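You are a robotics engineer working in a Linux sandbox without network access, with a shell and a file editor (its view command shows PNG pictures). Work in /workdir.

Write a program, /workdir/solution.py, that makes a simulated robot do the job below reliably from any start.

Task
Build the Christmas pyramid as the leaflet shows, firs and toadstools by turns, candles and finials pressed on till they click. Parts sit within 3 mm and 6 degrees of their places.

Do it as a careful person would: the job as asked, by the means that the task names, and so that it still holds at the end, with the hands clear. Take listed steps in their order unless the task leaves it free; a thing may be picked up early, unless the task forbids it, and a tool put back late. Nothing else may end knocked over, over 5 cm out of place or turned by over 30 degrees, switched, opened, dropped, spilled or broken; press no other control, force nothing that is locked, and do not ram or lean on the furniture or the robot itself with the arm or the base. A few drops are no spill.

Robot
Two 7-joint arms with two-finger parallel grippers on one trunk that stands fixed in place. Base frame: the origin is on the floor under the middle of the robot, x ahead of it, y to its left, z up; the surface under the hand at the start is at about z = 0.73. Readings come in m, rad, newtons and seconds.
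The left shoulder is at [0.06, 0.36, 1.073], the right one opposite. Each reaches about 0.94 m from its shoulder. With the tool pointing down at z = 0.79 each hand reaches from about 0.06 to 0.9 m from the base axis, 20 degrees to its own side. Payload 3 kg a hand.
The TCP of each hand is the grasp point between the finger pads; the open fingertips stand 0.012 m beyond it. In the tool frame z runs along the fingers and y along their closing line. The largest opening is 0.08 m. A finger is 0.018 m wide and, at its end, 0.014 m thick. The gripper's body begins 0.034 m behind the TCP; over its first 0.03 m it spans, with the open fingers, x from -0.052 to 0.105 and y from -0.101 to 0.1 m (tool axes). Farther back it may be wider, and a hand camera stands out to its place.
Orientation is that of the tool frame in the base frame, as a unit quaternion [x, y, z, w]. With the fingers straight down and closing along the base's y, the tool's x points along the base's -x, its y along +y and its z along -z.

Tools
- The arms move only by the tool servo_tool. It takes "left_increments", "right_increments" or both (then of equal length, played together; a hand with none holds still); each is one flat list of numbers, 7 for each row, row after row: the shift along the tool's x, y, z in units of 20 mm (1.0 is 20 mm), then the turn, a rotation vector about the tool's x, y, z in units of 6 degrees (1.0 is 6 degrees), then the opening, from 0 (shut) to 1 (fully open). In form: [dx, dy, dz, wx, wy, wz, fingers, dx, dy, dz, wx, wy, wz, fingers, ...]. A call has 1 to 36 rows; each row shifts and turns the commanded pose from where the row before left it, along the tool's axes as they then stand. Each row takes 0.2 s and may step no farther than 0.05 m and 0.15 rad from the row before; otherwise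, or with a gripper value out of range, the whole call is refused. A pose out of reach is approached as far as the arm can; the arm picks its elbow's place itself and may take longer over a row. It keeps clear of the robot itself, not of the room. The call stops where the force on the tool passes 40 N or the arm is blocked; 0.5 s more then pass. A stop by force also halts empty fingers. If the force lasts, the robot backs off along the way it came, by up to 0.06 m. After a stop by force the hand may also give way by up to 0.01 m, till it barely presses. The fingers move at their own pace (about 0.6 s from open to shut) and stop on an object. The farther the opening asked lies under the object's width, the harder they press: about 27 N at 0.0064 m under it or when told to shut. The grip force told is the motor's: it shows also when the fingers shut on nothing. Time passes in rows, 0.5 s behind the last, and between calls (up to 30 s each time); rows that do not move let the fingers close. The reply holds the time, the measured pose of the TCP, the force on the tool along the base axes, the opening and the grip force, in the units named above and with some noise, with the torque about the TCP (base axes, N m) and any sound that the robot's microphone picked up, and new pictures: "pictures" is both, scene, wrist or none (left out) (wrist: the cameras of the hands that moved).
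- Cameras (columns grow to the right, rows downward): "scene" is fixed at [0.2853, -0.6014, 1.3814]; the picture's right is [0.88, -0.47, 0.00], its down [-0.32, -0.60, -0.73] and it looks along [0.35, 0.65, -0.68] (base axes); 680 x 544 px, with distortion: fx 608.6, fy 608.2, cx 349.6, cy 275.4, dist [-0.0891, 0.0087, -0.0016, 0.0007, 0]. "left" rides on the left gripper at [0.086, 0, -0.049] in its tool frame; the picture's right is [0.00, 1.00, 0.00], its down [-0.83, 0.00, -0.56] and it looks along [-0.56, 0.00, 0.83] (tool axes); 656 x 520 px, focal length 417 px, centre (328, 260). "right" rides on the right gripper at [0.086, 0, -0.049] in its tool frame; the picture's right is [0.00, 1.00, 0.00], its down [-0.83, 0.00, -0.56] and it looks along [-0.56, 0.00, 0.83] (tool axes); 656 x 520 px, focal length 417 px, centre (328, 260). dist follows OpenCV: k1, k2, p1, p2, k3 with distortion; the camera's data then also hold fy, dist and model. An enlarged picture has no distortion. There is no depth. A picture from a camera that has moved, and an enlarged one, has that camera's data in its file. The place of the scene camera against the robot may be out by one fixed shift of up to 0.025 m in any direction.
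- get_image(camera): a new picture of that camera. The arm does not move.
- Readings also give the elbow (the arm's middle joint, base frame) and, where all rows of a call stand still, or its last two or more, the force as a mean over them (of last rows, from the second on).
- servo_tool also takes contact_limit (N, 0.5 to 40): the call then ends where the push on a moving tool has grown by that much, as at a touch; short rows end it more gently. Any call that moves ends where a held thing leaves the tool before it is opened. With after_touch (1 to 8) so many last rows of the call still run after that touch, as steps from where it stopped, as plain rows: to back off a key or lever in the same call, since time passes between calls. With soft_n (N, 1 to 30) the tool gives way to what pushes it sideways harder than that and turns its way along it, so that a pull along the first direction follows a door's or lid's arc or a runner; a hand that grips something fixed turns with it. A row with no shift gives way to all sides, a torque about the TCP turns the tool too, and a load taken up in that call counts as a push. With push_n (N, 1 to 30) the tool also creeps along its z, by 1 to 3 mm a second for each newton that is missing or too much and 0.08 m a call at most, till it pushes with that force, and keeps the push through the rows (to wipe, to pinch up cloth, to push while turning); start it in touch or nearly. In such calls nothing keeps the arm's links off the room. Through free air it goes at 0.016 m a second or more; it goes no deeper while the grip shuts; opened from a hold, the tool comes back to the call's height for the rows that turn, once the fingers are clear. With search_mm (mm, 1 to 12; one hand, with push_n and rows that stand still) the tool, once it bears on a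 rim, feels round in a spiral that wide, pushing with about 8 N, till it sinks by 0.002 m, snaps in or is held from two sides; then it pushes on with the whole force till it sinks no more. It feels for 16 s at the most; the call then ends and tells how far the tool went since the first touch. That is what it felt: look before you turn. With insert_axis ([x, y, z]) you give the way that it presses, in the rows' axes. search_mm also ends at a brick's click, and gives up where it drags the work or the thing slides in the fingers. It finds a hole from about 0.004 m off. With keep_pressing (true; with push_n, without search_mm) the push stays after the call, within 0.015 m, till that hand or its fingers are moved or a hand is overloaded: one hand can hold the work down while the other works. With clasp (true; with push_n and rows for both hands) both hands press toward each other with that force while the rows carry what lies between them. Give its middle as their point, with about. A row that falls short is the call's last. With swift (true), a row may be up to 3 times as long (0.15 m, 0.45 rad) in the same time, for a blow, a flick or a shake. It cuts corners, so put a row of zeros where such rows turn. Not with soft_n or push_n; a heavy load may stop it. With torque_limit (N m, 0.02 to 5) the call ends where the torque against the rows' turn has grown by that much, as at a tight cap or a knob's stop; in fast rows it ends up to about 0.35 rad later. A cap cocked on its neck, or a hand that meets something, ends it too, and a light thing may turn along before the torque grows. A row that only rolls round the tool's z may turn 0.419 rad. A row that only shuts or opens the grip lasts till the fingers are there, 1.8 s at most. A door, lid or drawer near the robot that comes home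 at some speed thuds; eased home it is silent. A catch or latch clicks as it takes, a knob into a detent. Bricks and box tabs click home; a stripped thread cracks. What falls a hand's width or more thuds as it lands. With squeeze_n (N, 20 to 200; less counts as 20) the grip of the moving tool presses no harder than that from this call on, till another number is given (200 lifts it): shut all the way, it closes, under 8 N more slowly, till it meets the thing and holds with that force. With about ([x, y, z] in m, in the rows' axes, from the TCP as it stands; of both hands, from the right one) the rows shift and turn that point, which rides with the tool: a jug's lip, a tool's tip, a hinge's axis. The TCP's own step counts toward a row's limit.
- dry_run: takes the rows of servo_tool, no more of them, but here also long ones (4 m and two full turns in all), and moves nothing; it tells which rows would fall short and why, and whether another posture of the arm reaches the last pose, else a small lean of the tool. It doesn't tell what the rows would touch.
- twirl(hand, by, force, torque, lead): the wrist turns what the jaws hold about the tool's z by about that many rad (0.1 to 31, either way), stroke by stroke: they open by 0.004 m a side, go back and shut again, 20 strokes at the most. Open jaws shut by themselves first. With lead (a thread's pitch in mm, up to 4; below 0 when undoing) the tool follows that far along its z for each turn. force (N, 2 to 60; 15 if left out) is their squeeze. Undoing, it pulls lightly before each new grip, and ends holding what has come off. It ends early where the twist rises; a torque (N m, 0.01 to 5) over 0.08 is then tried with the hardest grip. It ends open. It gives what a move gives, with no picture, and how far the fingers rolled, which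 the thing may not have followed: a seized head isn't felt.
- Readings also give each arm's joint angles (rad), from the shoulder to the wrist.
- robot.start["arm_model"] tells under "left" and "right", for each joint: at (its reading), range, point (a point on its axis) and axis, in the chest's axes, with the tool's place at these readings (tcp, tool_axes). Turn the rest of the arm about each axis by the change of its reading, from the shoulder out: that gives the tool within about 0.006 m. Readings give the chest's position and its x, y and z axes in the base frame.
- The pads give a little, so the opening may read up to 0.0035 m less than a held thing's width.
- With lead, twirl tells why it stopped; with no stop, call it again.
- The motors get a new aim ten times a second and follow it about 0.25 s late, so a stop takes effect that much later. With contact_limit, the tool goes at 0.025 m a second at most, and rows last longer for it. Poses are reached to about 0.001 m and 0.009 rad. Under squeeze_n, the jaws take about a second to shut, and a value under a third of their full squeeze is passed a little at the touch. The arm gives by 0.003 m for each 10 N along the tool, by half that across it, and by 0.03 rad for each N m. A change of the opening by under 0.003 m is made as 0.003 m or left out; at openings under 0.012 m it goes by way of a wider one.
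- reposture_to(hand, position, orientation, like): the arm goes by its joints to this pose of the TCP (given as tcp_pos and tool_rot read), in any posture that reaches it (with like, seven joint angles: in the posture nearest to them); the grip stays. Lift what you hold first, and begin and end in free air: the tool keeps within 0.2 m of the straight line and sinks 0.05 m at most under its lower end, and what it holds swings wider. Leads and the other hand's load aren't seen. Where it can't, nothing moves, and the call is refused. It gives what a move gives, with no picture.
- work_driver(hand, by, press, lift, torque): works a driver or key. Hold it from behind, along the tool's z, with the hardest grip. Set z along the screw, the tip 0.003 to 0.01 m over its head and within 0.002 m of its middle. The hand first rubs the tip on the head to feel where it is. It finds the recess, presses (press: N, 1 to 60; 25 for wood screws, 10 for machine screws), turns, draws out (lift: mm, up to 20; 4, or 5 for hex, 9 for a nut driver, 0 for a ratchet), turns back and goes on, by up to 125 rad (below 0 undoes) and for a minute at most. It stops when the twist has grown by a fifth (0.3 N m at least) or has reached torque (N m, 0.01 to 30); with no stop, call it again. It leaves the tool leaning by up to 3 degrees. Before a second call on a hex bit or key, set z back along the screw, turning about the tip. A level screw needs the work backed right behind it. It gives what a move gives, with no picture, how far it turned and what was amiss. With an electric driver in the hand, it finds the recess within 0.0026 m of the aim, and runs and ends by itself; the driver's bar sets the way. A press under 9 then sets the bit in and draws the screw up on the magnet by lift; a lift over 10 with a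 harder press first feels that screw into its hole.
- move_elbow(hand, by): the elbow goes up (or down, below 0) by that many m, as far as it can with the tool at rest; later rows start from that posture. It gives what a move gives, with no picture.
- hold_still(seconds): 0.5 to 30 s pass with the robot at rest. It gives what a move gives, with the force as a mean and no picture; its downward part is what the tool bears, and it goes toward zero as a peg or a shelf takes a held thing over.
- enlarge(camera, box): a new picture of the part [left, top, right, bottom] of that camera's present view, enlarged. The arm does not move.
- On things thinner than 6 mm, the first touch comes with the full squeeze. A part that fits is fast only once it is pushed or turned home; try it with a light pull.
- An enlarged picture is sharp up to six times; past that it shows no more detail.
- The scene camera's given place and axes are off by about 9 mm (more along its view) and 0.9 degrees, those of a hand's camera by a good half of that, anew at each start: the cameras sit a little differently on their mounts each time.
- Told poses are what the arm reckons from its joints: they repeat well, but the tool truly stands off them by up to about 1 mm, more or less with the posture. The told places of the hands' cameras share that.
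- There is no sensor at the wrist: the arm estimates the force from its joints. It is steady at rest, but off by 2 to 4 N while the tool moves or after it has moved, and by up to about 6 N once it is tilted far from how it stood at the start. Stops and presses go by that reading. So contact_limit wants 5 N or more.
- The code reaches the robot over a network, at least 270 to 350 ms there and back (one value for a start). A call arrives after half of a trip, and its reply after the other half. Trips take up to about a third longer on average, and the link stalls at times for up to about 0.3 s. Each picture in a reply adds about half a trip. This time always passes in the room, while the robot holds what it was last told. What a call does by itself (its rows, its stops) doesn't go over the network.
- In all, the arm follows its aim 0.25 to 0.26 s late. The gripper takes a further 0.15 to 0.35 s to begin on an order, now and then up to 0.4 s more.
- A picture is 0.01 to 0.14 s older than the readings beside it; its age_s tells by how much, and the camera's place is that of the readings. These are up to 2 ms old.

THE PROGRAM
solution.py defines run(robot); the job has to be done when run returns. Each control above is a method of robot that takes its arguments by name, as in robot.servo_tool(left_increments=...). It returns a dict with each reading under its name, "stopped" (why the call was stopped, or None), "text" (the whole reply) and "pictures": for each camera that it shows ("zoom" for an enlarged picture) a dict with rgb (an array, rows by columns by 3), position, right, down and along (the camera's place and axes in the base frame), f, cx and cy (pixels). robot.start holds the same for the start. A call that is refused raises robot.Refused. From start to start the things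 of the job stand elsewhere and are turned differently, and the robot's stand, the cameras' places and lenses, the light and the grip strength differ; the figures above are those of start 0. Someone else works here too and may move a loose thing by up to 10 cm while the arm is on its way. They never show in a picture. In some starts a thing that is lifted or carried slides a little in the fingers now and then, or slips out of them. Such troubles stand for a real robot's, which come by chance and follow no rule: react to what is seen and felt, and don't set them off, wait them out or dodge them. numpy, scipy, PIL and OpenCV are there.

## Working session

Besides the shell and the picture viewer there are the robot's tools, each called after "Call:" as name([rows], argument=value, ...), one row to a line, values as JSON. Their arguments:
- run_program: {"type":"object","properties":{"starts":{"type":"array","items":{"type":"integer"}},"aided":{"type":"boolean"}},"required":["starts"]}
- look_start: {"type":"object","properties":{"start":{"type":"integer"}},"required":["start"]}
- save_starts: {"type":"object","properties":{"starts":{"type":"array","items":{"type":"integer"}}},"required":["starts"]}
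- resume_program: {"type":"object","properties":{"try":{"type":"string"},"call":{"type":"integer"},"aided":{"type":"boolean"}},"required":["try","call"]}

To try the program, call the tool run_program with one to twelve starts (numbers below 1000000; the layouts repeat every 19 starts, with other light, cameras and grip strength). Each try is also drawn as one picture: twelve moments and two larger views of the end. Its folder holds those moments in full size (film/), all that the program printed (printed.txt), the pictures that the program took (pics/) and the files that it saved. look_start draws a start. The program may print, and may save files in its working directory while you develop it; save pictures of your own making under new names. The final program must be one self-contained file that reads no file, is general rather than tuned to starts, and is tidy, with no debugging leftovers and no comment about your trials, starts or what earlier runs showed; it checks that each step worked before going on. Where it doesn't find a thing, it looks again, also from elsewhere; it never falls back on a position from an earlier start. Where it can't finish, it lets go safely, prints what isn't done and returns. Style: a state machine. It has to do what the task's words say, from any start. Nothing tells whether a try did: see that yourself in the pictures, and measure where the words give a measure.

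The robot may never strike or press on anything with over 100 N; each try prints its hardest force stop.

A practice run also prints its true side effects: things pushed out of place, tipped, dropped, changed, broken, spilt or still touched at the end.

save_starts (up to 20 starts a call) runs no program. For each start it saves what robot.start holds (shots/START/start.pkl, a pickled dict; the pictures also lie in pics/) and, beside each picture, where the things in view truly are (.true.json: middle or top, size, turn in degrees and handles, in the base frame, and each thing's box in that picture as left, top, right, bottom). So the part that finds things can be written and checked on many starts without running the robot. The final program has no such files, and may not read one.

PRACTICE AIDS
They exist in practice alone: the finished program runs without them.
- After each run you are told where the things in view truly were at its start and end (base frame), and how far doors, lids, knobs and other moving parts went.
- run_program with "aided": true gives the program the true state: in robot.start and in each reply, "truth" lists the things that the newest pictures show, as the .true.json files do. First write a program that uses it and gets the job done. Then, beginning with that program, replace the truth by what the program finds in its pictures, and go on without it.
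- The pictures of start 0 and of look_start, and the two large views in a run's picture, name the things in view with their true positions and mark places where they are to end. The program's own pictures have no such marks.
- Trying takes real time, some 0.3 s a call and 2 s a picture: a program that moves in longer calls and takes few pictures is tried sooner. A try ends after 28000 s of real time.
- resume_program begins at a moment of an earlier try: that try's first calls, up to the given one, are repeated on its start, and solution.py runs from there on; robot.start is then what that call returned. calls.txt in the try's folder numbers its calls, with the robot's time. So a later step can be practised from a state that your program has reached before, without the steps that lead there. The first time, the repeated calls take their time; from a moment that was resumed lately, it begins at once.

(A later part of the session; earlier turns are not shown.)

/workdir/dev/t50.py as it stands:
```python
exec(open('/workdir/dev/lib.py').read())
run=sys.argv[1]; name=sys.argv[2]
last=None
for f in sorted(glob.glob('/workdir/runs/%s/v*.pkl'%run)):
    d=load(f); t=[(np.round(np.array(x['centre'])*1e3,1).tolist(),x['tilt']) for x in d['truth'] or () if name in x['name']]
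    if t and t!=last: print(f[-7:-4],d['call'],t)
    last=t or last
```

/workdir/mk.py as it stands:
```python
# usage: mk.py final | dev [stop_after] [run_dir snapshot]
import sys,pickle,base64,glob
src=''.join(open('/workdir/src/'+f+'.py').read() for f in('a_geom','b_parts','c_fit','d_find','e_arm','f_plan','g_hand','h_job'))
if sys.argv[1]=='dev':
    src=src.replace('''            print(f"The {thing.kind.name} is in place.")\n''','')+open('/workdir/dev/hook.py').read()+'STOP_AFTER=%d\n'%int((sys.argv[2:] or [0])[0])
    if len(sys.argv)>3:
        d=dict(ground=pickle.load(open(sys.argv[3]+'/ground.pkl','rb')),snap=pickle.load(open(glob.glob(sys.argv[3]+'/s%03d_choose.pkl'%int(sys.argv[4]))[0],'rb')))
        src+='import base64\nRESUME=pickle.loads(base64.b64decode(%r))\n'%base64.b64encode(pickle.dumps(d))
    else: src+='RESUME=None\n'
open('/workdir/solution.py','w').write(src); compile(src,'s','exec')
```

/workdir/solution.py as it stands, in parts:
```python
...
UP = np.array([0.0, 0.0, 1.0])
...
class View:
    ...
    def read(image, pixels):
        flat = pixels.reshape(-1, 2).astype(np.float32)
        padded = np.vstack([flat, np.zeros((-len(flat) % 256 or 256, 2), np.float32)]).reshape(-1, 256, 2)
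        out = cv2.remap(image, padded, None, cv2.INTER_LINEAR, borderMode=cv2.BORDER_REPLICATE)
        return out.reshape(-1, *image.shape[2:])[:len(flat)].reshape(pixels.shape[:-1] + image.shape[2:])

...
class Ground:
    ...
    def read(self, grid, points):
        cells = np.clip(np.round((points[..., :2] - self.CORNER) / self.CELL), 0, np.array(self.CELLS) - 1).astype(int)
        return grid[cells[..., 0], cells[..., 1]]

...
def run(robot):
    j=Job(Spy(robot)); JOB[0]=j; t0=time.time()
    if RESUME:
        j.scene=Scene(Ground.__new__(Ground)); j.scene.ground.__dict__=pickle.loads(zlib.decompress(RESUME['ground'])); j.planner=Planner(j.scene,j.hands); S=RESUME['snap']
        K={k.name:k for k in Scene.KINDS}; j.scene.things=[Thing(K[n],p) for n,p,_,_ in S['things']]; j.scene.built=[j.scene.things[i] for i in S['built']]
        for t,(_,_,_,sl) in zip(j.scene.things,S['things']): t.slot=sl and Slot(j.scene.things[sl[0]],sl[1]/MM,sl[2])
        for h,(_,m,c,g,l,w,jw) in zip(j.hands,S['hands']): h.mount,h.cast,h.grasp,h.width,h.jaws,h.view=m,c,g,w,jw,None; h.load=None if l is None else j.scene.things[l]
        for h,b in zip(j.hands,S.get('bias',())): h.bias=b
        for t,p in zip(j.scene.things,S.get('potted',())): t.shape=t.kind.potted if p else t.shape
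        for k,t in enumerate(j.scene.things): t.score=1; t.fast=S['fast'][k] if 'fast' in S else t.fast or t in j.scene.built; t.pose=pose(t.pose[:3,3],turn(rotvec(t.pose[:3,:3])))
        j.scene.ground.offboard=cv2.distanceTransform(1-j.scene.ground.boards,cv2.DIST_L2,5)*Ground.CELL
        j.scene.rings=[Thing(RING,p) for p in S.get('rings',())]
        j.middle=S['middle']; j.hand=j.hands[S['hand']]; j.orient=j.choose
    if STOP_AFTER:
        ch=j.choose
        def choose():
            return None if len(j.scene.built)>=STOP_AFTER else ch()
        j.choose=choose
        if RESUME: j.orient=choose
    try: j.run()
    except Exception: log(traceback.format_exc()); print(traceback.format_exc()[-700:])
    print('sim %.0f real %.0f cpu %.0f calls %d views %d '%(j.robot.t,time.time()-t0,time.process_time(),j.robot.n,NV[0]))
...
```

```bash
cd /workdir; python3 mk.py dev 0 runs/039_start351 261; python3 - <<'E'
s=open('/workdir/solution.py').read()
s=s.replace("j.middle=S['middle'];","j.hands[1].pops.append(j.hands[1].tool[:3,3]-UP*0.04); j.middle=S['middle'];")
open('/workdir/solution.py','w').write(s)
E
```

```text
(no output)
```

Call:
resume_program(try="runs/039_start351", call=261, aided=true)

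```text
start 351: the program ran to its end; ended at 767 s after 57 calls; force stops 0; side effects: none; picture: runs/042_start351/film.png
truly, at the start (base frame, m): pyramid foot middle [0.717, 0.103, 0.752], turned -88.0 degrees; pyramid turntable middle [0.767, 0.374, 0.829], turned -90.0 degrees; little fir middle [0.648, 0.501, 0.758], turned -122.0 degrees; toadstool middle [0.67, 0.335, 0.761], turned -90.0 degrees; little fir middle [0.67, 0.385, 0.768], turned -90.0 degrees; toadstool middle [0.619, 0.197, 0.743], turned 11.0 degrees; cross beam middle [0.605, 0.36, 0.754], turned -90.0 degrees; turned pillar middle [0.659, -0.056, 0.814], turned -87.0 degrees; turned pillar middle [0.594, -0.06, 0.814], turned -87.0 degrees; vane wheel middle [0.759, -0.161, 0.774], turned -87.0 degrees; red finial middle [0.599, -0.16, 0.749], turned 119.0 degrees; red finial middle [0.58, -0.335, 0.739], turned -120.0 degrees; pyramid candle middle [0.643, -0.112, 0.775], turned -87.0 degrees; pyramid candle middle [0.646, -0.156, 0.775], turned -87.0 degrees; pyramid candle middle [0.649, -0.2, 0.775], turned -87.0 degrees; pyramid candle middle [0.651, -0.244, 0.775], turned -87.0 degrees
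truly, at the end (base frame, m): pyramid foot middle [0.73, 0.091, 0.752], turned -10.0 degrees; pyramid turntable middle [0.73, 0.091, 0.843], turned -31.0 degrees; little fir middle [0.763, 0.099, 0.81], turned -152.0 degrees; toadstool middle [0.738, 0.056, 0.804], turned 121.0 degrees; little fir middle [0.695, 0.082, 0.81], turned 30.0 degrees; toadstool middle [0.721, 0.124, 0.803], turned 41.0 degrees; cross beam middle [0.73, 0.091, 0.884], turned 170.0 degrees; turned pillar middle [0.659, 0.103, 0.828], turned -86.0 degrees; turned pillar middle [0.801, 0.078, 0.828], turned -87.0 degrees; vane wheel middle [0.729, 0.091, 0.94], turned -56.0 degrees; red finial middle [0.659, 0.103, 0.902], turned 158.0 degrees; pyramid candle middle [0.686, 0.153, 0.791], turned -115.0 degrees; pyramid candle middle [0.792, 0.134, 0.791], turned -86.0 degrees; pyramid candle middle [0.773, 0.028, 0.791], turned -101.0 degrees; pyramid candle middle [0.667, 0.047, 0.791], turned -70.0 degrees
The pyramid is built.
sim 767 real 166 cpu 12 calls 57 views 16
```

```bash
cd /workdir; grep -v "swing\|height" runs/042_start351/log.txt | grep "heard\|^TAMP\|^PRESS\|^RELEASE\|lim 3\|lim 2\|plan" | cut -c1-170; export OMP_NUM_THREADS=1; python3 dev/t50.py 042_start351 "red finial" | tail -8; grep -h "heard" runs/0[34]*/log.txt | sed 's/.*heard/heard/' | sort | uniq -c
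```

```text
  plan finial left cost 0.2 twist 0 slot tilts 2/2 up at [ 0.  0. 35.] open 0
TAMP t=649 call 7 view 2
   #8 servo l rows 23 lim 32 -> z 195.0 F [-2.4, 0.4, 27.6] open 0.0  ['heard: snap']
  plan finial right cost 3.9 twist 0 slot tilts 12/90 up at [-8.5  0.  15.5] open 31
PRESS t=695 call 25 view 7
   #26 servo r rows 5 lim 32.0 -> z 174.0 F [-4.2, -0.7, 10.0] open 18.0  
   #27 servo r rows 8 lim 22.0 -> z 169.3 F [-7.2, -4.1, 19.5] open 18.0  
RELEASE t=699 call 27 view 7
  plan finial right cost 0.4 twist 0 slot tilts 88/88 up at [-3.   0.  31.8] open 0
TAMP t=709 call 33 view 9
   #34 servo r rows 23 lim 32 -> z 192.2 F [-4.6, -3.5, 22.4] open 0.0  ['heard: snap']
  plan vane wheel right cost 0.3 twist 0 slot tilts 15/15 low at [-0.8  0.  40.2] open 32
RELEASE t=745 call 46 view 13
002 7 [([659.0, 103.0, 903.0], 0), ([580.0, -335.0, 739.0], 104)]
003 9 [([659.0, 103.0, 902.0], 0), ([580.0, -335.0, 739.0], 104)]
005 22 [([659.0, 103.0, 902.0], 0), ([801.0, 77.0, 954.0], 1)]
006 23 [([659.0, 103.0, 902.0], 0), ([802.0, 77.0, 918.0], 0)]
007 24 [([659.0, 103.0, 902.0], 0), ([800.0, 79.0, 917.0], 0)]
008 30 [([659.0, 103.0, 902.0], 0), ([800.0, 78.0, 903.0], 0)]
010 35 [([659.0, 103.0, 902.0], 0), ([801.0, 78.0, 902.0], 0)]
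      1 heard: pop']
    199 heard: snap']
      1 heard: thud', 'stops so far: 1, the hardest at 47 N']
      1 heard: thud']
```

```bash
cd /workdir; cat src/a_geom.py src/b_parts.py
```

```text
"""Builds the Christmas pyramid with two arms, guided by the hands' cameras.

The parts are found by fitting their shapes to the pictures. Each is then picked up, measured in the fingers, brought
over its place, pushed home and checked, in the order of the leaflet. Job is the state machine that does this.
"""

import collections
import copy
import functools
import itertools
import math
import re

import cv2
import numpy as np
from scipy.sparse.csgraph import dijkstra
from scipy.spatial.transform import Rotation

MM = 1e-3
DEG = math.pi / 180
UP = np.array([0.0, 0.0, 1.0])
HANDS = ("left", "right")
TABLE_TOP, BOARD_TOP = 0.73, 0.74
PLAIN, RED, GREEN, WOOD, BROWN, WHITE, BOARD, TABLE = range(8)


# ------------------------------------------------------------------ poses

def unit(v):
    v = np.asarray(v, float)
    return v / (np.linalg.norm(v, axis=-1, keepdims=True) + 1e-12)


def norm(v):
    return np.linalg.norm(v, axis=-1)


def turn(rotvec):
    return Rotation.from_rotvec(rotvec).as_matrix()


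def rotvec(matrix):
    return Rotation.from_matrix(matrix).as_rotvec()


def pose(p=(0, 0, 0), rot=None):
    """A 4 x 4 pose from a position and a rotation matrix."""
    t = np.eye(4)
    t[:3, 3] = p
    if rot is not None:
        t[:3, :3] = rot
    return t


def inverse(t):
    return np.linalg.inv(t)


def apply(t, points):
    return np.asarray(points, float) @ t[:3, :3].T + t[:3, 3]


def shifted(t, step):
    out = np.array(t, float)
    out[..., :3, 3] += step
    return out


def spin(angle):
    return pose(rot=turn(UP * angle))


def heading(angle):
    return np.array([math.cos(angle), math.sin(angle), 0.0])


def yaw_of(t):
    return math.atan2(t[1, 0], t[0, 0])


def levelled(t, height=TABLE_TOP):
    """The pose set upright at that height."""
    return pose((t[0, 3], t[1, 3], height)) @ spin(yaw_of(t))


def angle_between(a, b):
    return math.atan2(norm(np.cross(a, b)), np.dot(a, b))


def aligning(a, b):
    """The least rotation that brings the direction a to b."""
    axis = np.cross(a, b)
    if norm(axis) < 1e-9:
        axis = np.cross(a, (1.0, 0.0, 0.0) if abs(a[0]) < 0.9 else (0.0, 1.0, 0.0))
    return turn(unit(axis) * angle_between(a, b))


def blend(a, b, share):
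    """The pose at that share of the straight way from a to b."""
    rot = a[:3, :3] @ turn(rotvec(a[:3, :3].T @ b[:3, :3]) * share)
    return pose(a[:3, 3] + (b[:3, 3] - a[:3, 3]) * share, rot)


def matched(now, goal, turned):
    """The pose nearest to now that looks like goal, for a turned part or else for one with two like ends."""
    if turned:
        return pose(goal[:3, 3], aligning(now[:3, 2], goal[:3, 2]) @ now[:3, :3])
    return min(goal, goal @ spin(math.pi), key=lambda at: apart(now, at)[1])


def apart(a, b):
    """Distance and angle between two poses."""
    return norm(a[:3, 3] - b[:3, 3]), norm(rotvec(a[:3, :3].T @ b[:3, :3]))


# ------------------------------------------------------------------ shapes

class Shape:
    """A rigid thing made of turned solids and prisms; it is described in mm and kept in m."""

    def __init__(self):
        self.cones = np.zeros((0, 6))      # x, y, r0, z0, r1, z1
        self.outlined = np.zeros(0, bool)  # cones whose outline is looked for
        self.blocks = []                   # the normals and offsets of each one's faces
        self.pieces = []                   # the corners of convex pieces that cover it all
        self.creases = np.zeros((0, 13))   # point, tangent, the two faces' normals, sharp
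        self.skin = np.zeros((0, 7))       # point, normal, colour

    def lathe(self, profile, at=(0, 0), faint=()):
        """Adds a turned solid: rows of radius, height and the colour from there on, bottom first."""
        rz = np.array([row[:2] for row in profile], float) * MM
        centre = np.array([at[0], at[1], 0]) * MM
        step = np.diff(rz, axis=0)
        normals = unit(np.column_stack([step[:, 1], -step[:, 0]]))
        colours = list(itertools.accumulate((row[2:] for row in profile), lambda a, b: b or a))
        rows = [[*centre[:2], *a, *b] for a, b in zip(rz, rz[1:])]
        self.cones = np.vstack([self.cones, rows])
        rim = np.array([heading(k * math.pi / 10) for k in range(20)])
        self.pieces += [np.vstack([centre + rim * r + UP * z for r, z in (a, b)])
                        for a, b in zip(rz, rz[1:]) if b[1] > a[1]]
        self.outlined = np.r_[self.outlined, normals[:, 0] > 0.2]
        for i in range(1, len(rz) - 1):
            if i in faint or rz[i, 0] < 1.5 * MM:
                continue
            out = self.ring(rz[i, 0], 0.8 * MM)
            sharp = normals[i - 1] @ normals[i] < 0.8 or colours[i - 1] != colours[i]
            self.add_creases(centre + out * rz[i, 0] + UP * rz[i, 1], np.cross(UP, out),
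                             out * normals[i - 1, 0] + UP * normals[i - 1, 1],
                             out * normals[i, 0] + UP * normals[i, 1], sharp)
        pitch = max(2.2 * MM, rz[:, 0].max() / 9)
        for a, d, n, colour in zip(rz, step, normals, colours):
            count = int(round(norm(d) / pitch)) if colour and colour[0] != PLAIN else 0
            for k in range(count):
                r, z = a + d * (k + 0.5) / count
                out = self.ring(r, pitch)
                self.add_skin(centre + out * r + UP * z, out * n[0] + UP * n[1], colour[0])
        return self

    def prism(self, outline, z0, z1, colour=PLAIN, frame=np.eye(4), edged=True):
        """Adds a convex outline, listed anticlockwise, drawn out from z0 to z1 in the given frame."""
        rot, origin = frame[:3, :3], frame[:3, 3] / MM
        low, high = (np.array([(x, y, z) for x, y in outline]) @ rot.T + origin for z in (z0, z1))
        up = rot[:, 2]
        sides = unit(np.cross(np.roll(low, -1, 0) - low, up))
        normals = np.vstack([sides, up, -up])
        self.blocks.append((normals, np.sum(normals * np.vstack([low, high[:1], low[:1]]), 1) * MM))
        self.pieces.append(np.vstack([low, high]) * MM)
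        for i in range(len(low) if edged else 0):
            self.line(low[i - 1], low[i], sides[i - 1], -up)
            self.line(high[i - 1], high[i], sides[i - 1], up)
            self.line(low[i], high[i], sides[i - 1], sides[i])
        if colour != PLAIN:
            first, last = np.min(outline, 0), np.max(outline, 0)
            grid = first + (last - first) * (np.mgrid[:18, :6].reshape(2, -1).T + 0.5) / (18, 6)
            for z, side in ((z0, -1), (z1, 1)):
                points = (np.column_stack([grid, np.full(len(grid), z)]) @ rot.T + origin) * MM
                inside = np.all(points @ sides.T < self.blocks[-1][1][:-2] - 1.5 * MM, 1)
                self.add_skin(points[inside], up * side, colour)
        return self

    def line(self, a, b, face, other, sharp=True):
        """Adds a straight edge between two faces."""
        a, b = np.array(a) * MM, np.array(b) * MM
        count = max(2, int(norm(b - a) / (0.8 * MM)))
        self.add_creases(a + np.outer((np.arange(count) + 0.5) / count, b - a), unit(b - a), face, other, sharp)
        return self

    def bare(self):
        """The same edges on a shape that hides nothing."""
        shape = Shape()
        shape.creases, shape.pieces = self.creases, self.pieces
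        return shape

    @property
    def see_through(self):
        return not self.blocks and not len(self.cones)

    def add_creases(self, points, tangents, faces, others, sharp):
        parts = [np.broadcast_to(v, points.shape) for v in (points, tangents, faces, others)]
        self.creases = np.vstack([self.creases, np.column_stack(parts + [np.full(len(points), sharp)])])

    def add_skin(self, points, normals, colour):
        rows = [points, np.broadcast_to(normals, points.shape), np.full(len(points), colour)]
        self.skin = np.vstack([self.skin, np.column_stack(rows)])

    @staticmethod
    def ring(radius, pitch):
        count = max(6, int(round(2 * math.pi * radius / pitch)))
        angles = (np.arange(count) + 0.5) * 2 * math.pi / count
        return np.column_stack([np.cos(angles), np.sin(angles), np.zeros(count)])

    def corners(self):
        return np.vstack(self.pieces)

    def ball(self):
        """Middle and radius of a ball round the whole shape."""
        low, high = self.corners.min(0), self.corners.max(0)
        return (low + high) / 2, norm(high - low) / 2

    def edges(self, eye):
        """Points of the edges that face the eye, their tangents, the way out, and which are outline."""
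        c = self.creases
        ray = unit(eye - c[:, :3])
        a, b = np.sum(ray * c[:, 6:9], 1), np.sum(ray * c[:, 9:12], 1)
        rim = (a > 0) != (b > 0)
        keep = rim | ((np.minimum(a, b) > 0.06) & (c[:, 12] > 0))
        points, tangents, outs, rims = [c[keep, :3]], [c[keep, 3:6]], [c[keep, 6:9] + c[keep, 9:12]], [rim[keep]]
        for x, y, r0, z0, r1, z1 in self.cones[self.outlined]:
            slope = (r1 - r0) / (z1 - z0)
            cosine = (r0 + slope * (eye[2] - z0)) / max(math.hypot(eye[0] - x, eye[1] - y), 1e-9)
            if abs(cosine) > 0.98:
                continue
            count = max(1, int(math.hypot(r1 - r0, z1 - z0) / (0.8 * MM)))
            for side in (-1, 1):
                out = heading(math.atan2(eye[1] - y, eye[0] - x) + side * math.acos(cosine))
                along = out * (r1 - r0) + UP * (z1 - z0)
                points.append(np.array([x, y, z0]) + out * r0 + np.outer((np.arange(count) + 0.5) / count, along))
                tangents.append(np.tile(unit(along), (count, 1)))
                outs.append(np.tile(out - UP * slope, (count, 1)))
                rims.append(np.ones(count, bool))
        return np.vstack(points), np.vstack(tangents), unit(np.vstack(outs)), np.concatenate(rims)

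    def hides(self, points, eye):
        """Which of the points this shape hides from the eye; both are given in its own frame."""
        hidden = np.zeros(len(points), bool)
        d = eye - points
        with np.errstate(divide="ignore", invalid="ignore"):
            if len(self.cones):
                x, y, r0, z0, r1, z1 = self.cones.T
                px, py, pz = points[:, :1] - x, points[:, 1:2] - y, points[:, 2:]
                dx, dy, dz = d[:, :1], d[:, 1:2], d[:, 2:]
                flat = np.abs(z1 - z0) < 1e-9
                t = (z0 - pz) / dz
                r = np.hypot(px + t * dx, py + t * dy)
                hit = flat & (t > 0) & (t < 1) & ((r - r0) * (r - r1) < 0)
                slope = (r1 - r0) / np.where(flat, 1, z1 - z0)
                here = r0 + slope * (pz - z0)
                qa = dx * dx + dy * dy - (slope * dz) ** 2
                qb = px * dx + py * dy - here * slope * dz
                root = np.sqrt(qb * qb - qa * (px * px + py * py - here * here))
                for t in ((-qb - root) / qa, (-qb + root) / qa):
                    z = pz + t * dz
                    hit |= ~flat & (t > 0) & (t < 1) & ((z - z0) * (z - z1) < 0)
                hidden |= hit.any(1)
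            for normals, offsets in self.blocks:
                rate = d @ normals.T
                t = (offsets - points @ normals.T) / np.where(np.abs(rate) < 1e-12, 1e-12, rate)
                near, far = np.where(rate < -1e-12, t, 0).max(1), np.where(rate < -1e-12, 1, t).min(1)
                hidden |= np.maximum(near, 0) < np.minimum(far, 1)
        return hidden


# ------------------------------------------------------------------ the parts, in mm

FOOT_TOP, SOCKET_CIRCLE, SOCKET_FLOOR, CUP_CIRCLE, CUP_FLOOR = 24, 72, 25, 76, 26
DISC_TOP, SEAT_CIRCLE, VANE_SEAT, ROD_TOP = 28, 35, 161.5, 178
SHOULDER, PILLAR_TOP, BEAM_HEIGHT = 123, 147, 12
QUARTERS = [heading(math.pi / 4 + k * math.pi / 2) for k in range(4)]


def foot_shape():
    shape = Shape().lathe([(0, 0), (95, 0, BROWN), (96, 15), (92.7, 24), (0, 24)], faint=(2,))
    shape.lathe([(8, 24), (8, 44), (5.2, 44), (3.2, 41.5), (3.2, 24), (0, 24)])
    for side in (-1, 1):
        shape.lathe([(12, 24), (12, 38), (6.4, 38), (5.3, 36.8), (5.3, 24), (0, 24)],
                    (side * SOCKET_CIRCLE, 0), faint=(3,))
    for way in QUARTERS:
        shape.lathe([(14, 24), (16, 26), (10.5, 26), (10.5, 39), (8.7, 39), (7.3, 37), (7.3, 26), (0, 26)],
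                    way * CUP_CIRCLE, faint=(2, 5))
    return shape


def turntable_shape():
    shape = Shape().lathe([(0, 0), (1.7, 0), (3, 1.5), (3, 22), (53, 22), (54, 23, WOOD), (54, 28), (8, 28),
                           (8, 100), (5, 106, PLAIN), (3, 106), (3, 176.5), (0.7, 178), (0, 178)])
    for way in QUARTERS:
        shape.lathe([(13.5, 28), (13.5, 34), (11.6, 34), (10.4, 32.8), (10.4, 28)], way * SEAT_CIRCLE, faint=(3,))
    return shape


def beam_shape():
    shape = Shape().prism([(-86, -13), (86, -13), (86, 13), (-86, 13)], 0, 12, BROWN)
    for x, r in ((-SOCKET_CIRCLE, 5.25), (0, 4.35), (SOCKET_CIRCLE, 5.25)):
        shape.lathe([(r + 1, 12), (r, 12), (r, 0)], (x, 0))
    return shape


def vane_shape():
    shape = Shape().lathe([(0, 0), (14, 0), (14, 24), (10, 24, RED), (10, 44), (5, 49), (0, 49)])
    for k in range(8):
        frame = spin(k * math.pi / 4) @ pose(UP * 15 * MM, turn((28 * DEG, 0, 0)))
        shape.prism([(12, -3.8), (80, -19), (84.2, 0), (80, 19), (12, 3.8)], -0.8, 0.8, WOOD, frame)
    return shape


def leaflet_shape():
    """The leaning sheet. It is known by its lower end and by the table in front of that."""
    frame = pose(rot=turn((0, 30.5 * DEG, 0)) @ np.array([[0, 0, -1], [-1, 0, 0], [0, 1, 0]]))
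    shape = Shape().prism([(-210, 0), (210, 0), (210, 297), (-210, 297)], -1, 0, PLAIN, frame)
    sheet = np.mgrid[-200:201:20, 10:60:16, :1].reshape(3, -1).T * MM
    shape.add_skin(apply(frame, sheet), frame[:3, 2], WHITE)
    shape.add_skin(np.mgrid[-30:-9:20, -200:201:20, :1].reshape(3, -1).T * MM, UP, TABLE)
    return shape


def ring_profile(bore, base=0):
    top = base + 14
    return [(0, base), (11.8, base, WOOD), (11.8, top), (bore + 0.8, top), (bore, top - 0.8), (bore, base)]


def stack(*rows, at=(0, 0)):
    """Balls along an upright line; each row gives a radius and the first and last height of its middles."""
    return [(at[0], at[1], z, r) for r, z0, z1 in rows for z in np.linspace(z0, z1, 1 + math.ceil((z1 - z0) / r))]


def disc(radius, z, r):
    """Balls that fill a level disc."""
    rings = np.arange(radius - r, 0, -2 * r)
    return [(*(way[:2] * ring), z, r) for ring in rings for way in Shape.ring(ring, 1.5 * r)]


class Kind:
    """A kind of part: its looks, the balls that stand for it in clearance checks, how it can lie and be held.

    rests are the tilts (degrees) at which it can rest, each with its lift (mm) off the ground.
    grips are heights on its axis with its width there, the best first; makeshifts are more of them, which only
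    serve to move it to a better spot. plug is how deep it goes in.
    period is the range of its headings that differ, and mark the colour by which it is first spotted.
    bore is that of the ring on a board in which it may stand; potted is its shape together with that ring.
    """

    def __init__(self, name, count, shape, mark, balls, rests, grips=(), makeshifts=(), plug=0, period=None,
                 clicks=False, bore=0):
        self.name, self.count, self.shape, self.mark, self.clicks = name, count, shape, mark, clicks
        self.potted = copy.deepcopy(shape).lathe(ring_profile(bore, -rests[0][1]), faint=(4,)) if bore else None
        self.skin = np.random.default_rng(0).permutation(shape.skin)
        self.heart = self.skin[self.skin[:, 6] == mark, :3].mean(0)
        self.balls = np.array(balls, float) * MM
        self.rests = [(tilt * DEG, lift * MM) for tilt, lift in rests]
        self.grips, self.makeshifts = np.multiply(grips, MM), np.multiply(makeshifts, MM)
        self.plug = plug * MM
        self.period, self.turned = period and period * DEG, period != 180
        self.middle, self.size = shape.ball


FOOT = Kind("foot", 1, foot_shape(), BROWN,
            disc(97, 13, 12) + stack((9, 28, 36))
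            + [ball for way in QUARTERS for ball in stack((13, 27, 29), at=way * CUP_CIRCLE)]
            + [ball for side in (-1, 1) for ball in stack((13, 28, 28), at=(side * SOCKET_CIRCLE, 0))],
            [(0, 0)], [(35, 16)], period=180)
TURNTABLE = Kind("turntable", 1, turntable_shape(), WOOD,
                 disc(55, 27.5, 6.5) + stack((3.5, 3, 20), (8.5, 34, 99), (3.5, 108, 175)),
                 [(0, 0), (23, 0), (108.8, 0)], [(154, 6), (88, 16), (64, 16)], plug=20, period=90)
FIR = Kind("fir", 2, Shape().lathe([(0, 0, WOOD), (9, 0), (10, 1), (10, 15, GREEN), (12.4, 15), (6.9, 28), (10.5, 28),
                                    (5, 40), (8, 40), (0.8, 56), (0, 56)]), GREEN,
           stack((10.5, 8, 8), (12.5, 16, 16), (10.5, 29, 29), (8, 41, 41), (4, 52, 52)),
           [(0, 0), (98.5, 0)], [(21, 24.8)], [(4, 20), (37, 21)], plug=6)
TOADSTOOL = Kind("toadstool", 2, Shape().lathe([(0, 0, WHITE), (9, 0), (10, 1), (10, 9), (7, 24, RED), (13.4, 24),
                                                (13.4, 30), (10.5, 38), (3.7, 43), (0, 43)], faint=(3,)), RED,
                 stack((10.5, 8, 8), (13.7, 27, 30)), [(0, 0), (82, 0)], [(27, 26.8)], [(1, 20), (6, 20)], plug=6)
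PILLAR = Kind("pillar", 2, Shape().lathe([(0, 0, WOOD), (3.5, 0), (5, 1.5), (5, 13), (9.5, 13), (9.5, 27), (7.5, 30),
                                          (9.8, 35), (7.5, 40), (9, 53), (9.3, 68), (9, 83), (7.5, 96), (9.8, 101),
                                          (7.5, 106), (9.5, 109), (9.5, 123), (5, 123), (5, 145), (3, 147), (0, 147)]),
              WOOD, stack((5.5, 5, 5), (10.5, 18, 117), (5.5, 128, 143)),
              [(0, 1), (90, 0)], [(117, 19), (68, 18.6)], [(20, 19), (42, 19.6), (94, 19.6)], plug=13, bore=5.8)
CANDLE = Kind("candle", 4, Shape().lathe([(0, 0, RED), (5.8, 0), (7, 1.5), (7, 62), (1.5, 70), (0, 70)]), RED,
              stack((7.5, 6, 62), (3, 71, 71)), [(0, 0), (90, 0)], [(53, 14), (38, 14)], [(16, 14)],
              plug=13, clicks=True, bore=7.8)
BEAM = Kind("beam", 1, beam_shape(), BROWN,
            [(x, y, z, 4) for x in np.linspace(-82.5, 82.5, 30) for y in (-9.5, 0, 9.5) for z in (3.7, 8.3)],
            [(0, 8), (0, 0)], [(6, 26)], plug=54, period=180)
FINIAL = Kind("finial", 2, Shape().lathe([(0, 12), (5, 12), (5, 1.3), (6.3, 0, RED), (9.5, 0), (9.5, 13), (8, 19),
                                          (2.5, 23), (0, 23)], faint=(1, 2)), RED,
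              stack((10, 7, 13)), [(0, 0), (90, 0), (104, 0)], [(13.5, 19), (15.5, 19)], [(3, 19), (8, 19)],
              plug=12, clicks=True)
VANE = Kind("vane wheel", 1, vane_shape(), RED,
            stack((15, 10, 12), (10.5, 30, 40)) + disc(54, 15, 6) + disc(86, 15, 9)[:70],
            [(0, 10), (0, 0)], [(36, 20)], plug=17, period=45)
RING = Kind("ring", 6, Shape().lathe(ring_profile(7.8)[:3] + [(0, 14)]), WOOD,
            [(*way[:2] * 9, 11, 3) for way in Shape.ring(9, 3.5)], [(0, 0)])
LEAFLET = Kind("leaflet", 1, leaflet_shape(), WHITE,
               [(0.508 * s + 13, y, 0.862 * s - 8, 20) for s in np.linspace(8, 292, 15)
                for y in np.linspace(-204, 204, 20)],
               [(0, 5.5)], period=80)

# For each kind, the part that holds it and the points of that part at which it sits.
PLACES = {TURNTABLE: (FOOT, [UP * FOOT_TOP]),
          FIR: (TURNTABLE, [way * SEAT_CIRCLE + UP * DISC_TOP for way in QUARTERS]),
          TOADSTOOL: (TURNTABLE, [way * SEAT_CIRCLE + UP * DISC_TOP for way in QUARTERS]),
          PILLAR: (FOOT, [(side * SOCKET_CIRCLE, 0, SOCKET_FLOOR) for side in (-1, 1)]),
          CANDLE: (FOOT, [way * CUP_CIRCLE + UP * CUP_FLOOR for way in QUARTERS]),
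          BEAM: (FOOT, [UP * (SOCKET_FLOOR + SHOULDER)]),
          FINIAL: (PILLAR, [UP * (SHOULDER + BEAM_HEIGHT)]),
          VANE: (TURNTABLE, [UP * VANE_SEAT])}
```

```bash
cd /workdir; cat src/c_fit.py
```

```text
# ------------------------------------------------------------------ seeing

LENS = pose((0.086, 0.0, -0.0491), unit([[0, 1, 0], [-0.82696, 0, -0.56228], [-0.56228, 0, 0.82696]]).T)
TABLE_HUE = np.array([-0.055, -0.195])
HUES = {RED: ((0.85, 0.05), (1.6, -0.05), 0.2), GREEN: ((-0.38, -0.22), (-0.72, -0.55), 0.12),
        WOOD: ((0.29, -0.16), (0.43, -0.42), 0.055), BROWN: ((0.31, 0.01), (0.52, -0.26), 0.05),
        WHITE: ((0.13, 0.09), (0.17, 0.05), 0.05), BOARD: ((0.01, 0.31), (0.05, 0.25), 0.055),
        TABLE: ((-0.01, -0.01), (0.0, 0.01), 0.05)}
OPPONENT = np.array([[1, 1, 1], [3, -3, 0], [1.5, 1.5, -3]], np.float32) / 3


class View:
    """A picture of a hand's camera. mount is how the camera really sits against its told place."""

    def __init__(self, picture, opening, mount=np.eye(4), cast=None, bias=np.zeros(3)):
        self.picture, self.rgb, self.opening = picture, np.asarray(picture["rgb"]), opening
        axes = np.column_stack([picture["right"], picture["down"], picture["along"]])
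        self.told = pose(picture["position"] + bias, Rotation.from_matrix(axes).as_matrix())
        self.tool = self.told @ inverse(LENS)
        self.pose = self.told @ mount
        self.f = picture["f"]
        self.centre = np.array([picture["cx"], picture["cy"]]) - 0.5
        self.size = np.array(self.rgb.shape[1::-1])
        self.image = cv2.GaussianBlur(self.rgb.astype(np.float32) @ OPPONENT.T, (0, 0), 0.8)
        self.maps, self.shadows = {}, {}
        self.fingers = Body(finger_shape(round(opening / MM)), self.tool)
        self.screens = [self.fingers]
        logs = np.log(cv2.GaussianBlur(self.rgb.astype(np.float32), (0, 0), 1) + 4)
        self.hues = logs[..., ::2] - logs[..., 1:2]
        self.cast = self.table_hue() if cast is None else cast

    def table_hue(self):
        """The hue of the green table top in this camera and light: the logs of red and of blue over green."""
        hues, hue = self.hues[::4, ::4].reshape(-1, 2), TABLE_HUE
        for spread in (0.08, 0.06, 0.05, 0.04, 0.03, 0.03):
            hue = np.average(hues, 0, np.exp(-0.5 * (norm(hues - hue) / spread) ** 2) + 1e-9)
        return hue

    def colours(self):
        """For each pixel, how likely each of the colours is."""
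        hues, odds = self.hues - self.cast.astype(np.float32), np.full(self.hues.shape[:2] + (8,), 0.08, np.float32)
        for colour, (a, b, spread) in HUES.items():
            off, way = hues - np.float32(a), np.float32(b) - np.float32(a)
            off -= np.clip(off @ way / (way @ way), 0, 1)[..., None] * way
            odds[..., colour] = np.exp(-0.5 * (off[..., 0] ** 2 + off[..., 1] ** 2) / spread ** 2)
        return odds / odds.sum(2, keepdims=True)

    def uncovered(self, bodies):
        """1 for the pixels in which neither the hand nor any of the bodies show, else 0."""
        mask = np.ones(self.rgb.shape[:2], np.uint8)
        for body in [*self.screens, *bodies]:
            key = body.shape, body.pose.tobytes(), self.pose.tobytes()
            if key not in self.shadows:
                pieces = [apply(body.pose, piece) for piece in body.shape.pieces]
                pieces = [points[(points - self.eye) @ self.pose[:3, 2] > 0.01] for points in pieces]
                self.shadows[key] = [cv2.convexHull(np.round(self.project(points)).astype(np.int32))
                                     for points in pieces if len(points) > 2]
            for hull in self.shadows[key]:
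                cv2.fillConvexPoly(mask, hull, 0)
        return cv2.erode(mask, np.ones((3, 3), np.uint8))

    def lookup(self, image, points, *channels):
        """The image's values where the points show; 0 for those outside of it."""
        pixels = self.project(points)
        x, y = np.moveaxis(np.clip(pixels + 0.5, 0, self.size - 1).astype(np.int32), -1, 0)
        return image[(y, x, *channels)] * self.inside(pixels, 0)

    @property
    def eye(self):
        return self.pose[:3, 3]

    def project(self, points):
        d = (points - self.eye) @ self.pose[:3, :3]
        return self.f * d[..., :2] / np.maximum(d[..., 2:], 1e-3) + self.centre

    def inside(self, pixels, border=3):
        return np.all((pixels > border) & (pixels < self.size - 1 - border), axis=-1)

    @staticmethod
    def read(image, pixels):
        flat = pixels.reshape(-1, 2).astype(np.float32)
        padded = np.vstack([flat, np.zeros((-len(flat) % 256 or 256, 2), np.float32)]).reshape(-1, 256, 2)
        out = cv2.remap(image, padded, None, cv2.INTER_LINEAR, borderMode=cv2.BORDER_REPLICATE)
        return out.reshape(-1, *image.shape[2:])[:len(flat)].reshape(pixels.shape[:-1] + image.shape[2:])

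    def grain(self, blur):
        """Direction and strength of the edges at every pixel, as a doubled angle."""
        if blur not in self.maps:
            level = cv2.blur(self.image[..., 0], (5, 5))[..., None] + 20
            gx = cv2.Sobel(self.image, cv2.CV_32F, 1, 0, scale=1 / 8) / level
            gy = cv2.Sobel(self.image, cv2.CV_32F, 0, 1, scale=1 / 8) / level
            xx, yy, xy = (gx * gx).sum(2), (gy * gy).sum(2), (gx * gy).sum(2)
            doubled = np.dstack([xx - yy, 2 * xy]) / (xx + yy + 0.035 ** 2)[..., None]
            self.maps[blur] = cv2.GaussianBlur(doubled, (0, 0), blur)
        return self.maps[blur]

    def profiles(self, pixels, normals, reach):
        """Along each normal: the places of the edges and how much each is worth."""
        steps = np.arange(-reach - 2, reach + 3, dtype=float)
        line = pixels[:, None] + normals[:, None] * steps[:, None]
        side = normals[:, None, ::-1] * (1, -1)
        values = sum(self.read(self.image, line + side * k) for k in (-1.5, 0, 1.5)) / 3
        slope = norm(values[:, 2:] - values[:, :-2]) / 2
        left, mid, right = slope[:, :-2], slope[:, 1:-1], slope[:, 2:]
        strength = mid / (values[:, 2:-2, 0] + 20)
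        worth = ((mid > left) & (mid >= right)) * strength ** 2 / (strength ** 2 + 0.025 ** 2)
        worth *= 0.5 + 0.5 * np.minimum(1, strength / 0.12)
        return steps[2:-2] + np.clip((right - left) / np.maximum(4 * mid - 2 * left - 2 * right, 1e-6), -1, 1), worth


class Body:
    """A shape at a pose."""

    def __init__(self, shape, at):
        self.shape, self.pose = shape, np.array(at, float)

    def hides(self, points, eye):
        back = inverse(self.pose)
        points, eye = apply(back, points), apply(back, eye)
        middle, radius = self.shape.ball
        d = eye - points
        share = np.clip(np.sum((middle - points) * d, 1) / np.sum(d * d, 1), 0, 1)
        near = norm(points + d * share[:, None] - middle) < radius
        hidden = np.zeros(len(points), bool)
        if near.any():
            hidden[near] = self.shape.hides(points[near], eye)
        return hidden


def unhidden(points, eye, bodies):
    seen = np.ones(len(points), bool)
    for body in bodies:
        if seen.any():
            seen[seen] = ~body.hides(points[seen], eye)
    return seen


def visible_edges(body, view, others, most=400):
    """The body's edge points that the view shows: in its own frame, with their normals in the picture."""
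    local, tangents, outs, rims = body.shape.edges(apply(inverse(body.pose), view.eye))
    points = apply(body.pose, local)
    pixels = view.project(points)
    keep = np.flatnonzero(view.inside(pixels))
    keep = keep[::max(1, len(keep) // (2 * most))]
    lifted = points[keep] + outs[keep] @ body.pose[:3, :3].T * 0.15 * MM
    screens = [body] + [b for b in others if b is not body] + view.screens * (not body.shape.see_through)
    keep = keep[unhidden(lifted, view.eye, screens)]
    along = view.project(points[keep] + tangents[keep] @ body.pose[:3, :3].T * 0.1 * MM) - pixels[keep]
    length = np.cumsum(norm(along) / 0.1 * 0.8)
    if len(keep):
        pick = np.diff(np.r_[-1, length // max(2.5, length[-1] / most)]) > 0
        keep, along = keep[pick], along[pick]
    return local[keep], unit(along[:, ::-1] * (1, -1)), rims[keep]


def edge_scores(body, views, poses, others=(), blur=1.5):
    """How well the pictures' edges agree with each of the poses, which lie near the body's."""
    total, count = np.zeros(len(poses)), 0
    for view in views:
        local, n, _ = visible_edges(body, view, others, most=150)
        if len(local):
            pixels = view.project(local @ np.swapaxes(poses[:, :3, :3], 1, 2) + poses[:, None, :3, 3])
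            doubled = np.column_stack([n[:, 0] ** 2 - n[:, 1] ** 2, 2 * n[:, 0] * n[:, 1]])
            total += np.sum(np.sum(view.read(view.grain(blur), pixels) * doubled, 2) * view.inside(pixels, 0), 1)
            count += len(local)
    return total / max(count, 1)


class Play:
    """How far a pose may be off: shifts (mm) and turns (degrees) along a frame's axes, about its origin."""

    def __init__(self, frame, shifts, turns):
        self.pivot = frame[:3, 3].copy()
        self.basis = np.zeros((6, 6))
        self.basis[:3, :3] = frame[:3, :3] * np.multiply(shifts, MM)
        self.basis[3:, 3:] = frame[:3, :3] * np.multiply(turns, DEG)

    def motion(self, amounts):
        twist = self.basis @ amounts
        rot = turn(twist[3:])
        return pose(self.pivot - rot @ self.pivot + twist[:3], rot)

    def effect(self, points, gradients):
        return np.hstack([gradients, np.cross(points - self.pivot, gradients)]) @ self.basis


class Fit:
    """Moves bodies and views, each within its play, till the bodies' edges lie on those in the pictures.

    plays pairs a list of bodies or views that move as one with their Play. A play of views with
    local set acts in each camera's own frame: that is the camera's seat on its mount.
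    """

    def __init__(self, pairs, plays, others=(), reach=4 * MM, local=None):
        self.pairs, self.plays, self.local = pairs, plays, local
        self.amounts = np.zeros((len(plays), 6))
        self.first = {item: item.pose for items, _ in plays for item in items}
        self.others = list(dict.fromkeys(list(others) + [body for body, _ in pairs]))
        self.support, self.counts = {}, {}
        for share in (1, 0.35, 0):
            self.descend([self.observe(body, view, reach * share) for body, view in pairs])

    def observe(self, body, view, reach):
        local, normals, _ = visible_edges(body, view, self.others)
        points = apply(body.pose, local)
        self.counts[body, view], self.support[body, view] = len(local), 0.0
        if len(local) < 4:
            return None
        pixels = view.project(points)
        width = int(np.clip(reach * view.f / np.median(norm(points - view.eye)), 4, 40))
        return (body, view, local, normals, pixels, width) + view.profiles(pixels, normals, width)

    def descend(self, found):
        for share in (1, 0.7, 0.5, 0.35, 0.25, 0.18):
            matrix, vector = np.eye(self.amounts.size), -self.amounts.ravel()
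            for body, view, local, normals, first, width, places, worth in filter(None, found):
                points = apply(body.pose, local)
                pixels = view.project(points)
                miss = places - np.sum((pixels - first) * normals, 1)[:, None]
                spread = max(0.9, width * share / 2)
                odds = worth * np.exp(-0.5 * (miss / spread) ** 2)
                mass = odds.sum(1)
                weight = mass / (mass + 0.15)
                self.support[body, view] = float(np.mean(np.max((np.abs(miss) < 1.3) * worth, 1) > 0.15))
                depth = (points - view.eye) @ view.pose[:3, 2]
                lean = -np.sum(normals * (pixels - view.centre), 1)
                gradients = np.column_stack([normals * view.f, lean]) / depth[:, None] @ view.pose[:3, :3].T
                rows = np.hstack([self.effect(k, body, view, points, gradients) for k in range(len(self.plays))])
                weight *= min(1.0, 60 / len(local)) / (0.3 + 0.2 * spread) ** 2
                matrix += rows.T @ (rows * weight[:, None])
                vector += rows.T @ (weight * np.sum(odds * miss, 1) / (mass + 1e-9))
            self.covariance = np.linalg.inv(matrix)
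            self.amounts += (self.covariance @ vector).reshape(-1, 6)
            self.place()

    def effect(self, k, body, view, points, gradients):
        items, play = self.plays[k]
        if (body in items) == (view in items):
            return np.zeros((len(points), 6))
        if body in items:
            return play.effect(points, gradients)
        if play is self.local:
            return -play.effect(apply(inverse(view.pose), points), gradients @ view.pose[:3, :3])
        return -play.effect(points, gradients)

    def place(self):
        for item, first in self.first.items():
            item.pose = first
        for (items, play), amounts in zip(self.plays, self.amounts):
            motion = play.motion(amounts)
            for item in items:
                item.pose = item.pose @ motion if play is self.local else motion @ item.pose

    def quality(self, *bodies):
        """The share of the bodies' edge points that have an edge of a picture on them."""
        keys = [key for key in self.counts if key[0] in bodies]
        return sum(self.support[k] * self.counts[k] for k in keys) / (sum(self.counts[k] for k in keys) + 6)


@functools.lru_cache(maxsize=None)
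def finger_shape(opening):
    """The fingers in the tool's frame, with the edges of their pads that the hand's camera sees."""
    shape, front = Shape(), (1, 0, 0)
    for side in (-1, 1):
        def at(y):
            return side * (opening / 2 + y)

        shape.line((8.75, at(1), -6), (8.75, at(8), -6), front, -UP)
        shape.line((-8.75, at(1), -5.9), (-8.75, at(7.5), -5.9), (-1, 0, 0), -UP)
        shape.line((8.75, at(8.54), -5), (8.75, at(8.54), 7), front, front)
        shape.line((8.75, at(13.4), -5), (8.75, at(13.3), 7), front, (0, side, 0))
        shape.line((7, at(2), 10.28), (7, at(12), 10.28), front, UP)
        for outline in ([(0, -6), (13.8, -6), (13.8, 10), (0, 10)], [(14, -34), (28, -34), (15, -6), (7, -6)]):
            shape.prism([(at(y), z) for y, z in outline][::side], -8.75, 8.75,
                        frame=pose(rot=np.eye(3)[[2, 0, 1]]), edged=False)
    return shape


def seat(views, mount):
    for view in views:
        view.pose = view.told @ mount
    return mount


def seat_by_fingers(views):
    """Finds roughly how one camera sits on its mount, from the dark pads and bright backs of the fingers."""
    pairs = [(Body(view.fingers.shape.bare(), view.tool), view) for view in views]
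    steps, scores, results = np.mgrid[-12:13, -12:13, -24:25:2].reshape(3, -1).T * MM, 0, []
    seat(views, np.eye(4))
    for pad, view in pairs:
        poses = shifted(np.tile(pad.pose, (len(steps), 1, 1)), -steps @ view.told[:3, :3].T)
        scores += edge_scores(pad, [view], poses, blur=2)
        light = np.log(view.image[..., 0] + 8)
        for side in (-1, 1):
            probes = [(8.75, side * (view.opening / 2 / MM + y), z, 0)
                      for y in (4, 7.3, 9.8, 12.2) for z in (-4.5, 1, 7)]
            values = view.read(light, view.project(carried(poses, np.array(probes) * MM)[..., :3]))
            scores += 0.375 * np.clip(values[:, 6:].min(1) - values[:, :6].max(1), 0, 0.4)
    for step in steps[np.argsort(-scores)[:3]]:
        seat(views, pose(step))
        sliding = Play(np.eye(4), 5, 0.3)
        fit = Fit(pairs, [(views, sliding)], local=sliding, reach=1.5 * MM)
        results.append((fit.quality(*dict(pairs)), inverse(views[0].told) @ views[0].pose))
    seat(views, max(results, key=lambda result: result[0])[1])


def seat_by_foot(views, foot):
    """Finds exactly how the camera sits, from the fingers and the foot; gives that and how well they fit."""
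    pads = {view: Body(view.fingers.shape.bare(), view.tool) for view in views}
    rough, grasp_point, results = inverse(views[0].told) @ views[0].pose, inverse(LENS)[:3, 3], []
    for lean in [np.zeros(3)] + [0.9 * DEG * heading(k * math.pi / 3) for k in range(6)]:
        first = seat(views, pose(grasp_point, turn(lean)) @ pose(-grasp_point) @ rough)
        for view, pad in pads.items():
            pad.pose = view.tool
        trial, seating = Body(foot.shape, levelled(foot.pose)), Play(np.eye(4), 4, 0.6)
        plays = [(views, seating), ([trial], Play(trial.pose, (6, 6, 1), (0.05, 0.05, 4)))]
        plays += [([view, pad], Play(view.tool, 0.5, 0.06)) for view, pad in pads.items()]
        fit = Fit([(body, view) for view in views for body in (pads[view], trial)], plays, local=seating, reach=6 * MM)
        quality = min(fit.quality(trial), np.mean([fit.quality(pad) for pad in pads.values()]) + 0.05)
        results.append((quality, first @ seating.motion(fit.amounts[0]), trial.pose))
        if quality > 0.82:
            break
    quality, mount, foot.pose = max(results, key=lambda result: result[0])
    return seat(views, mount), quality
```

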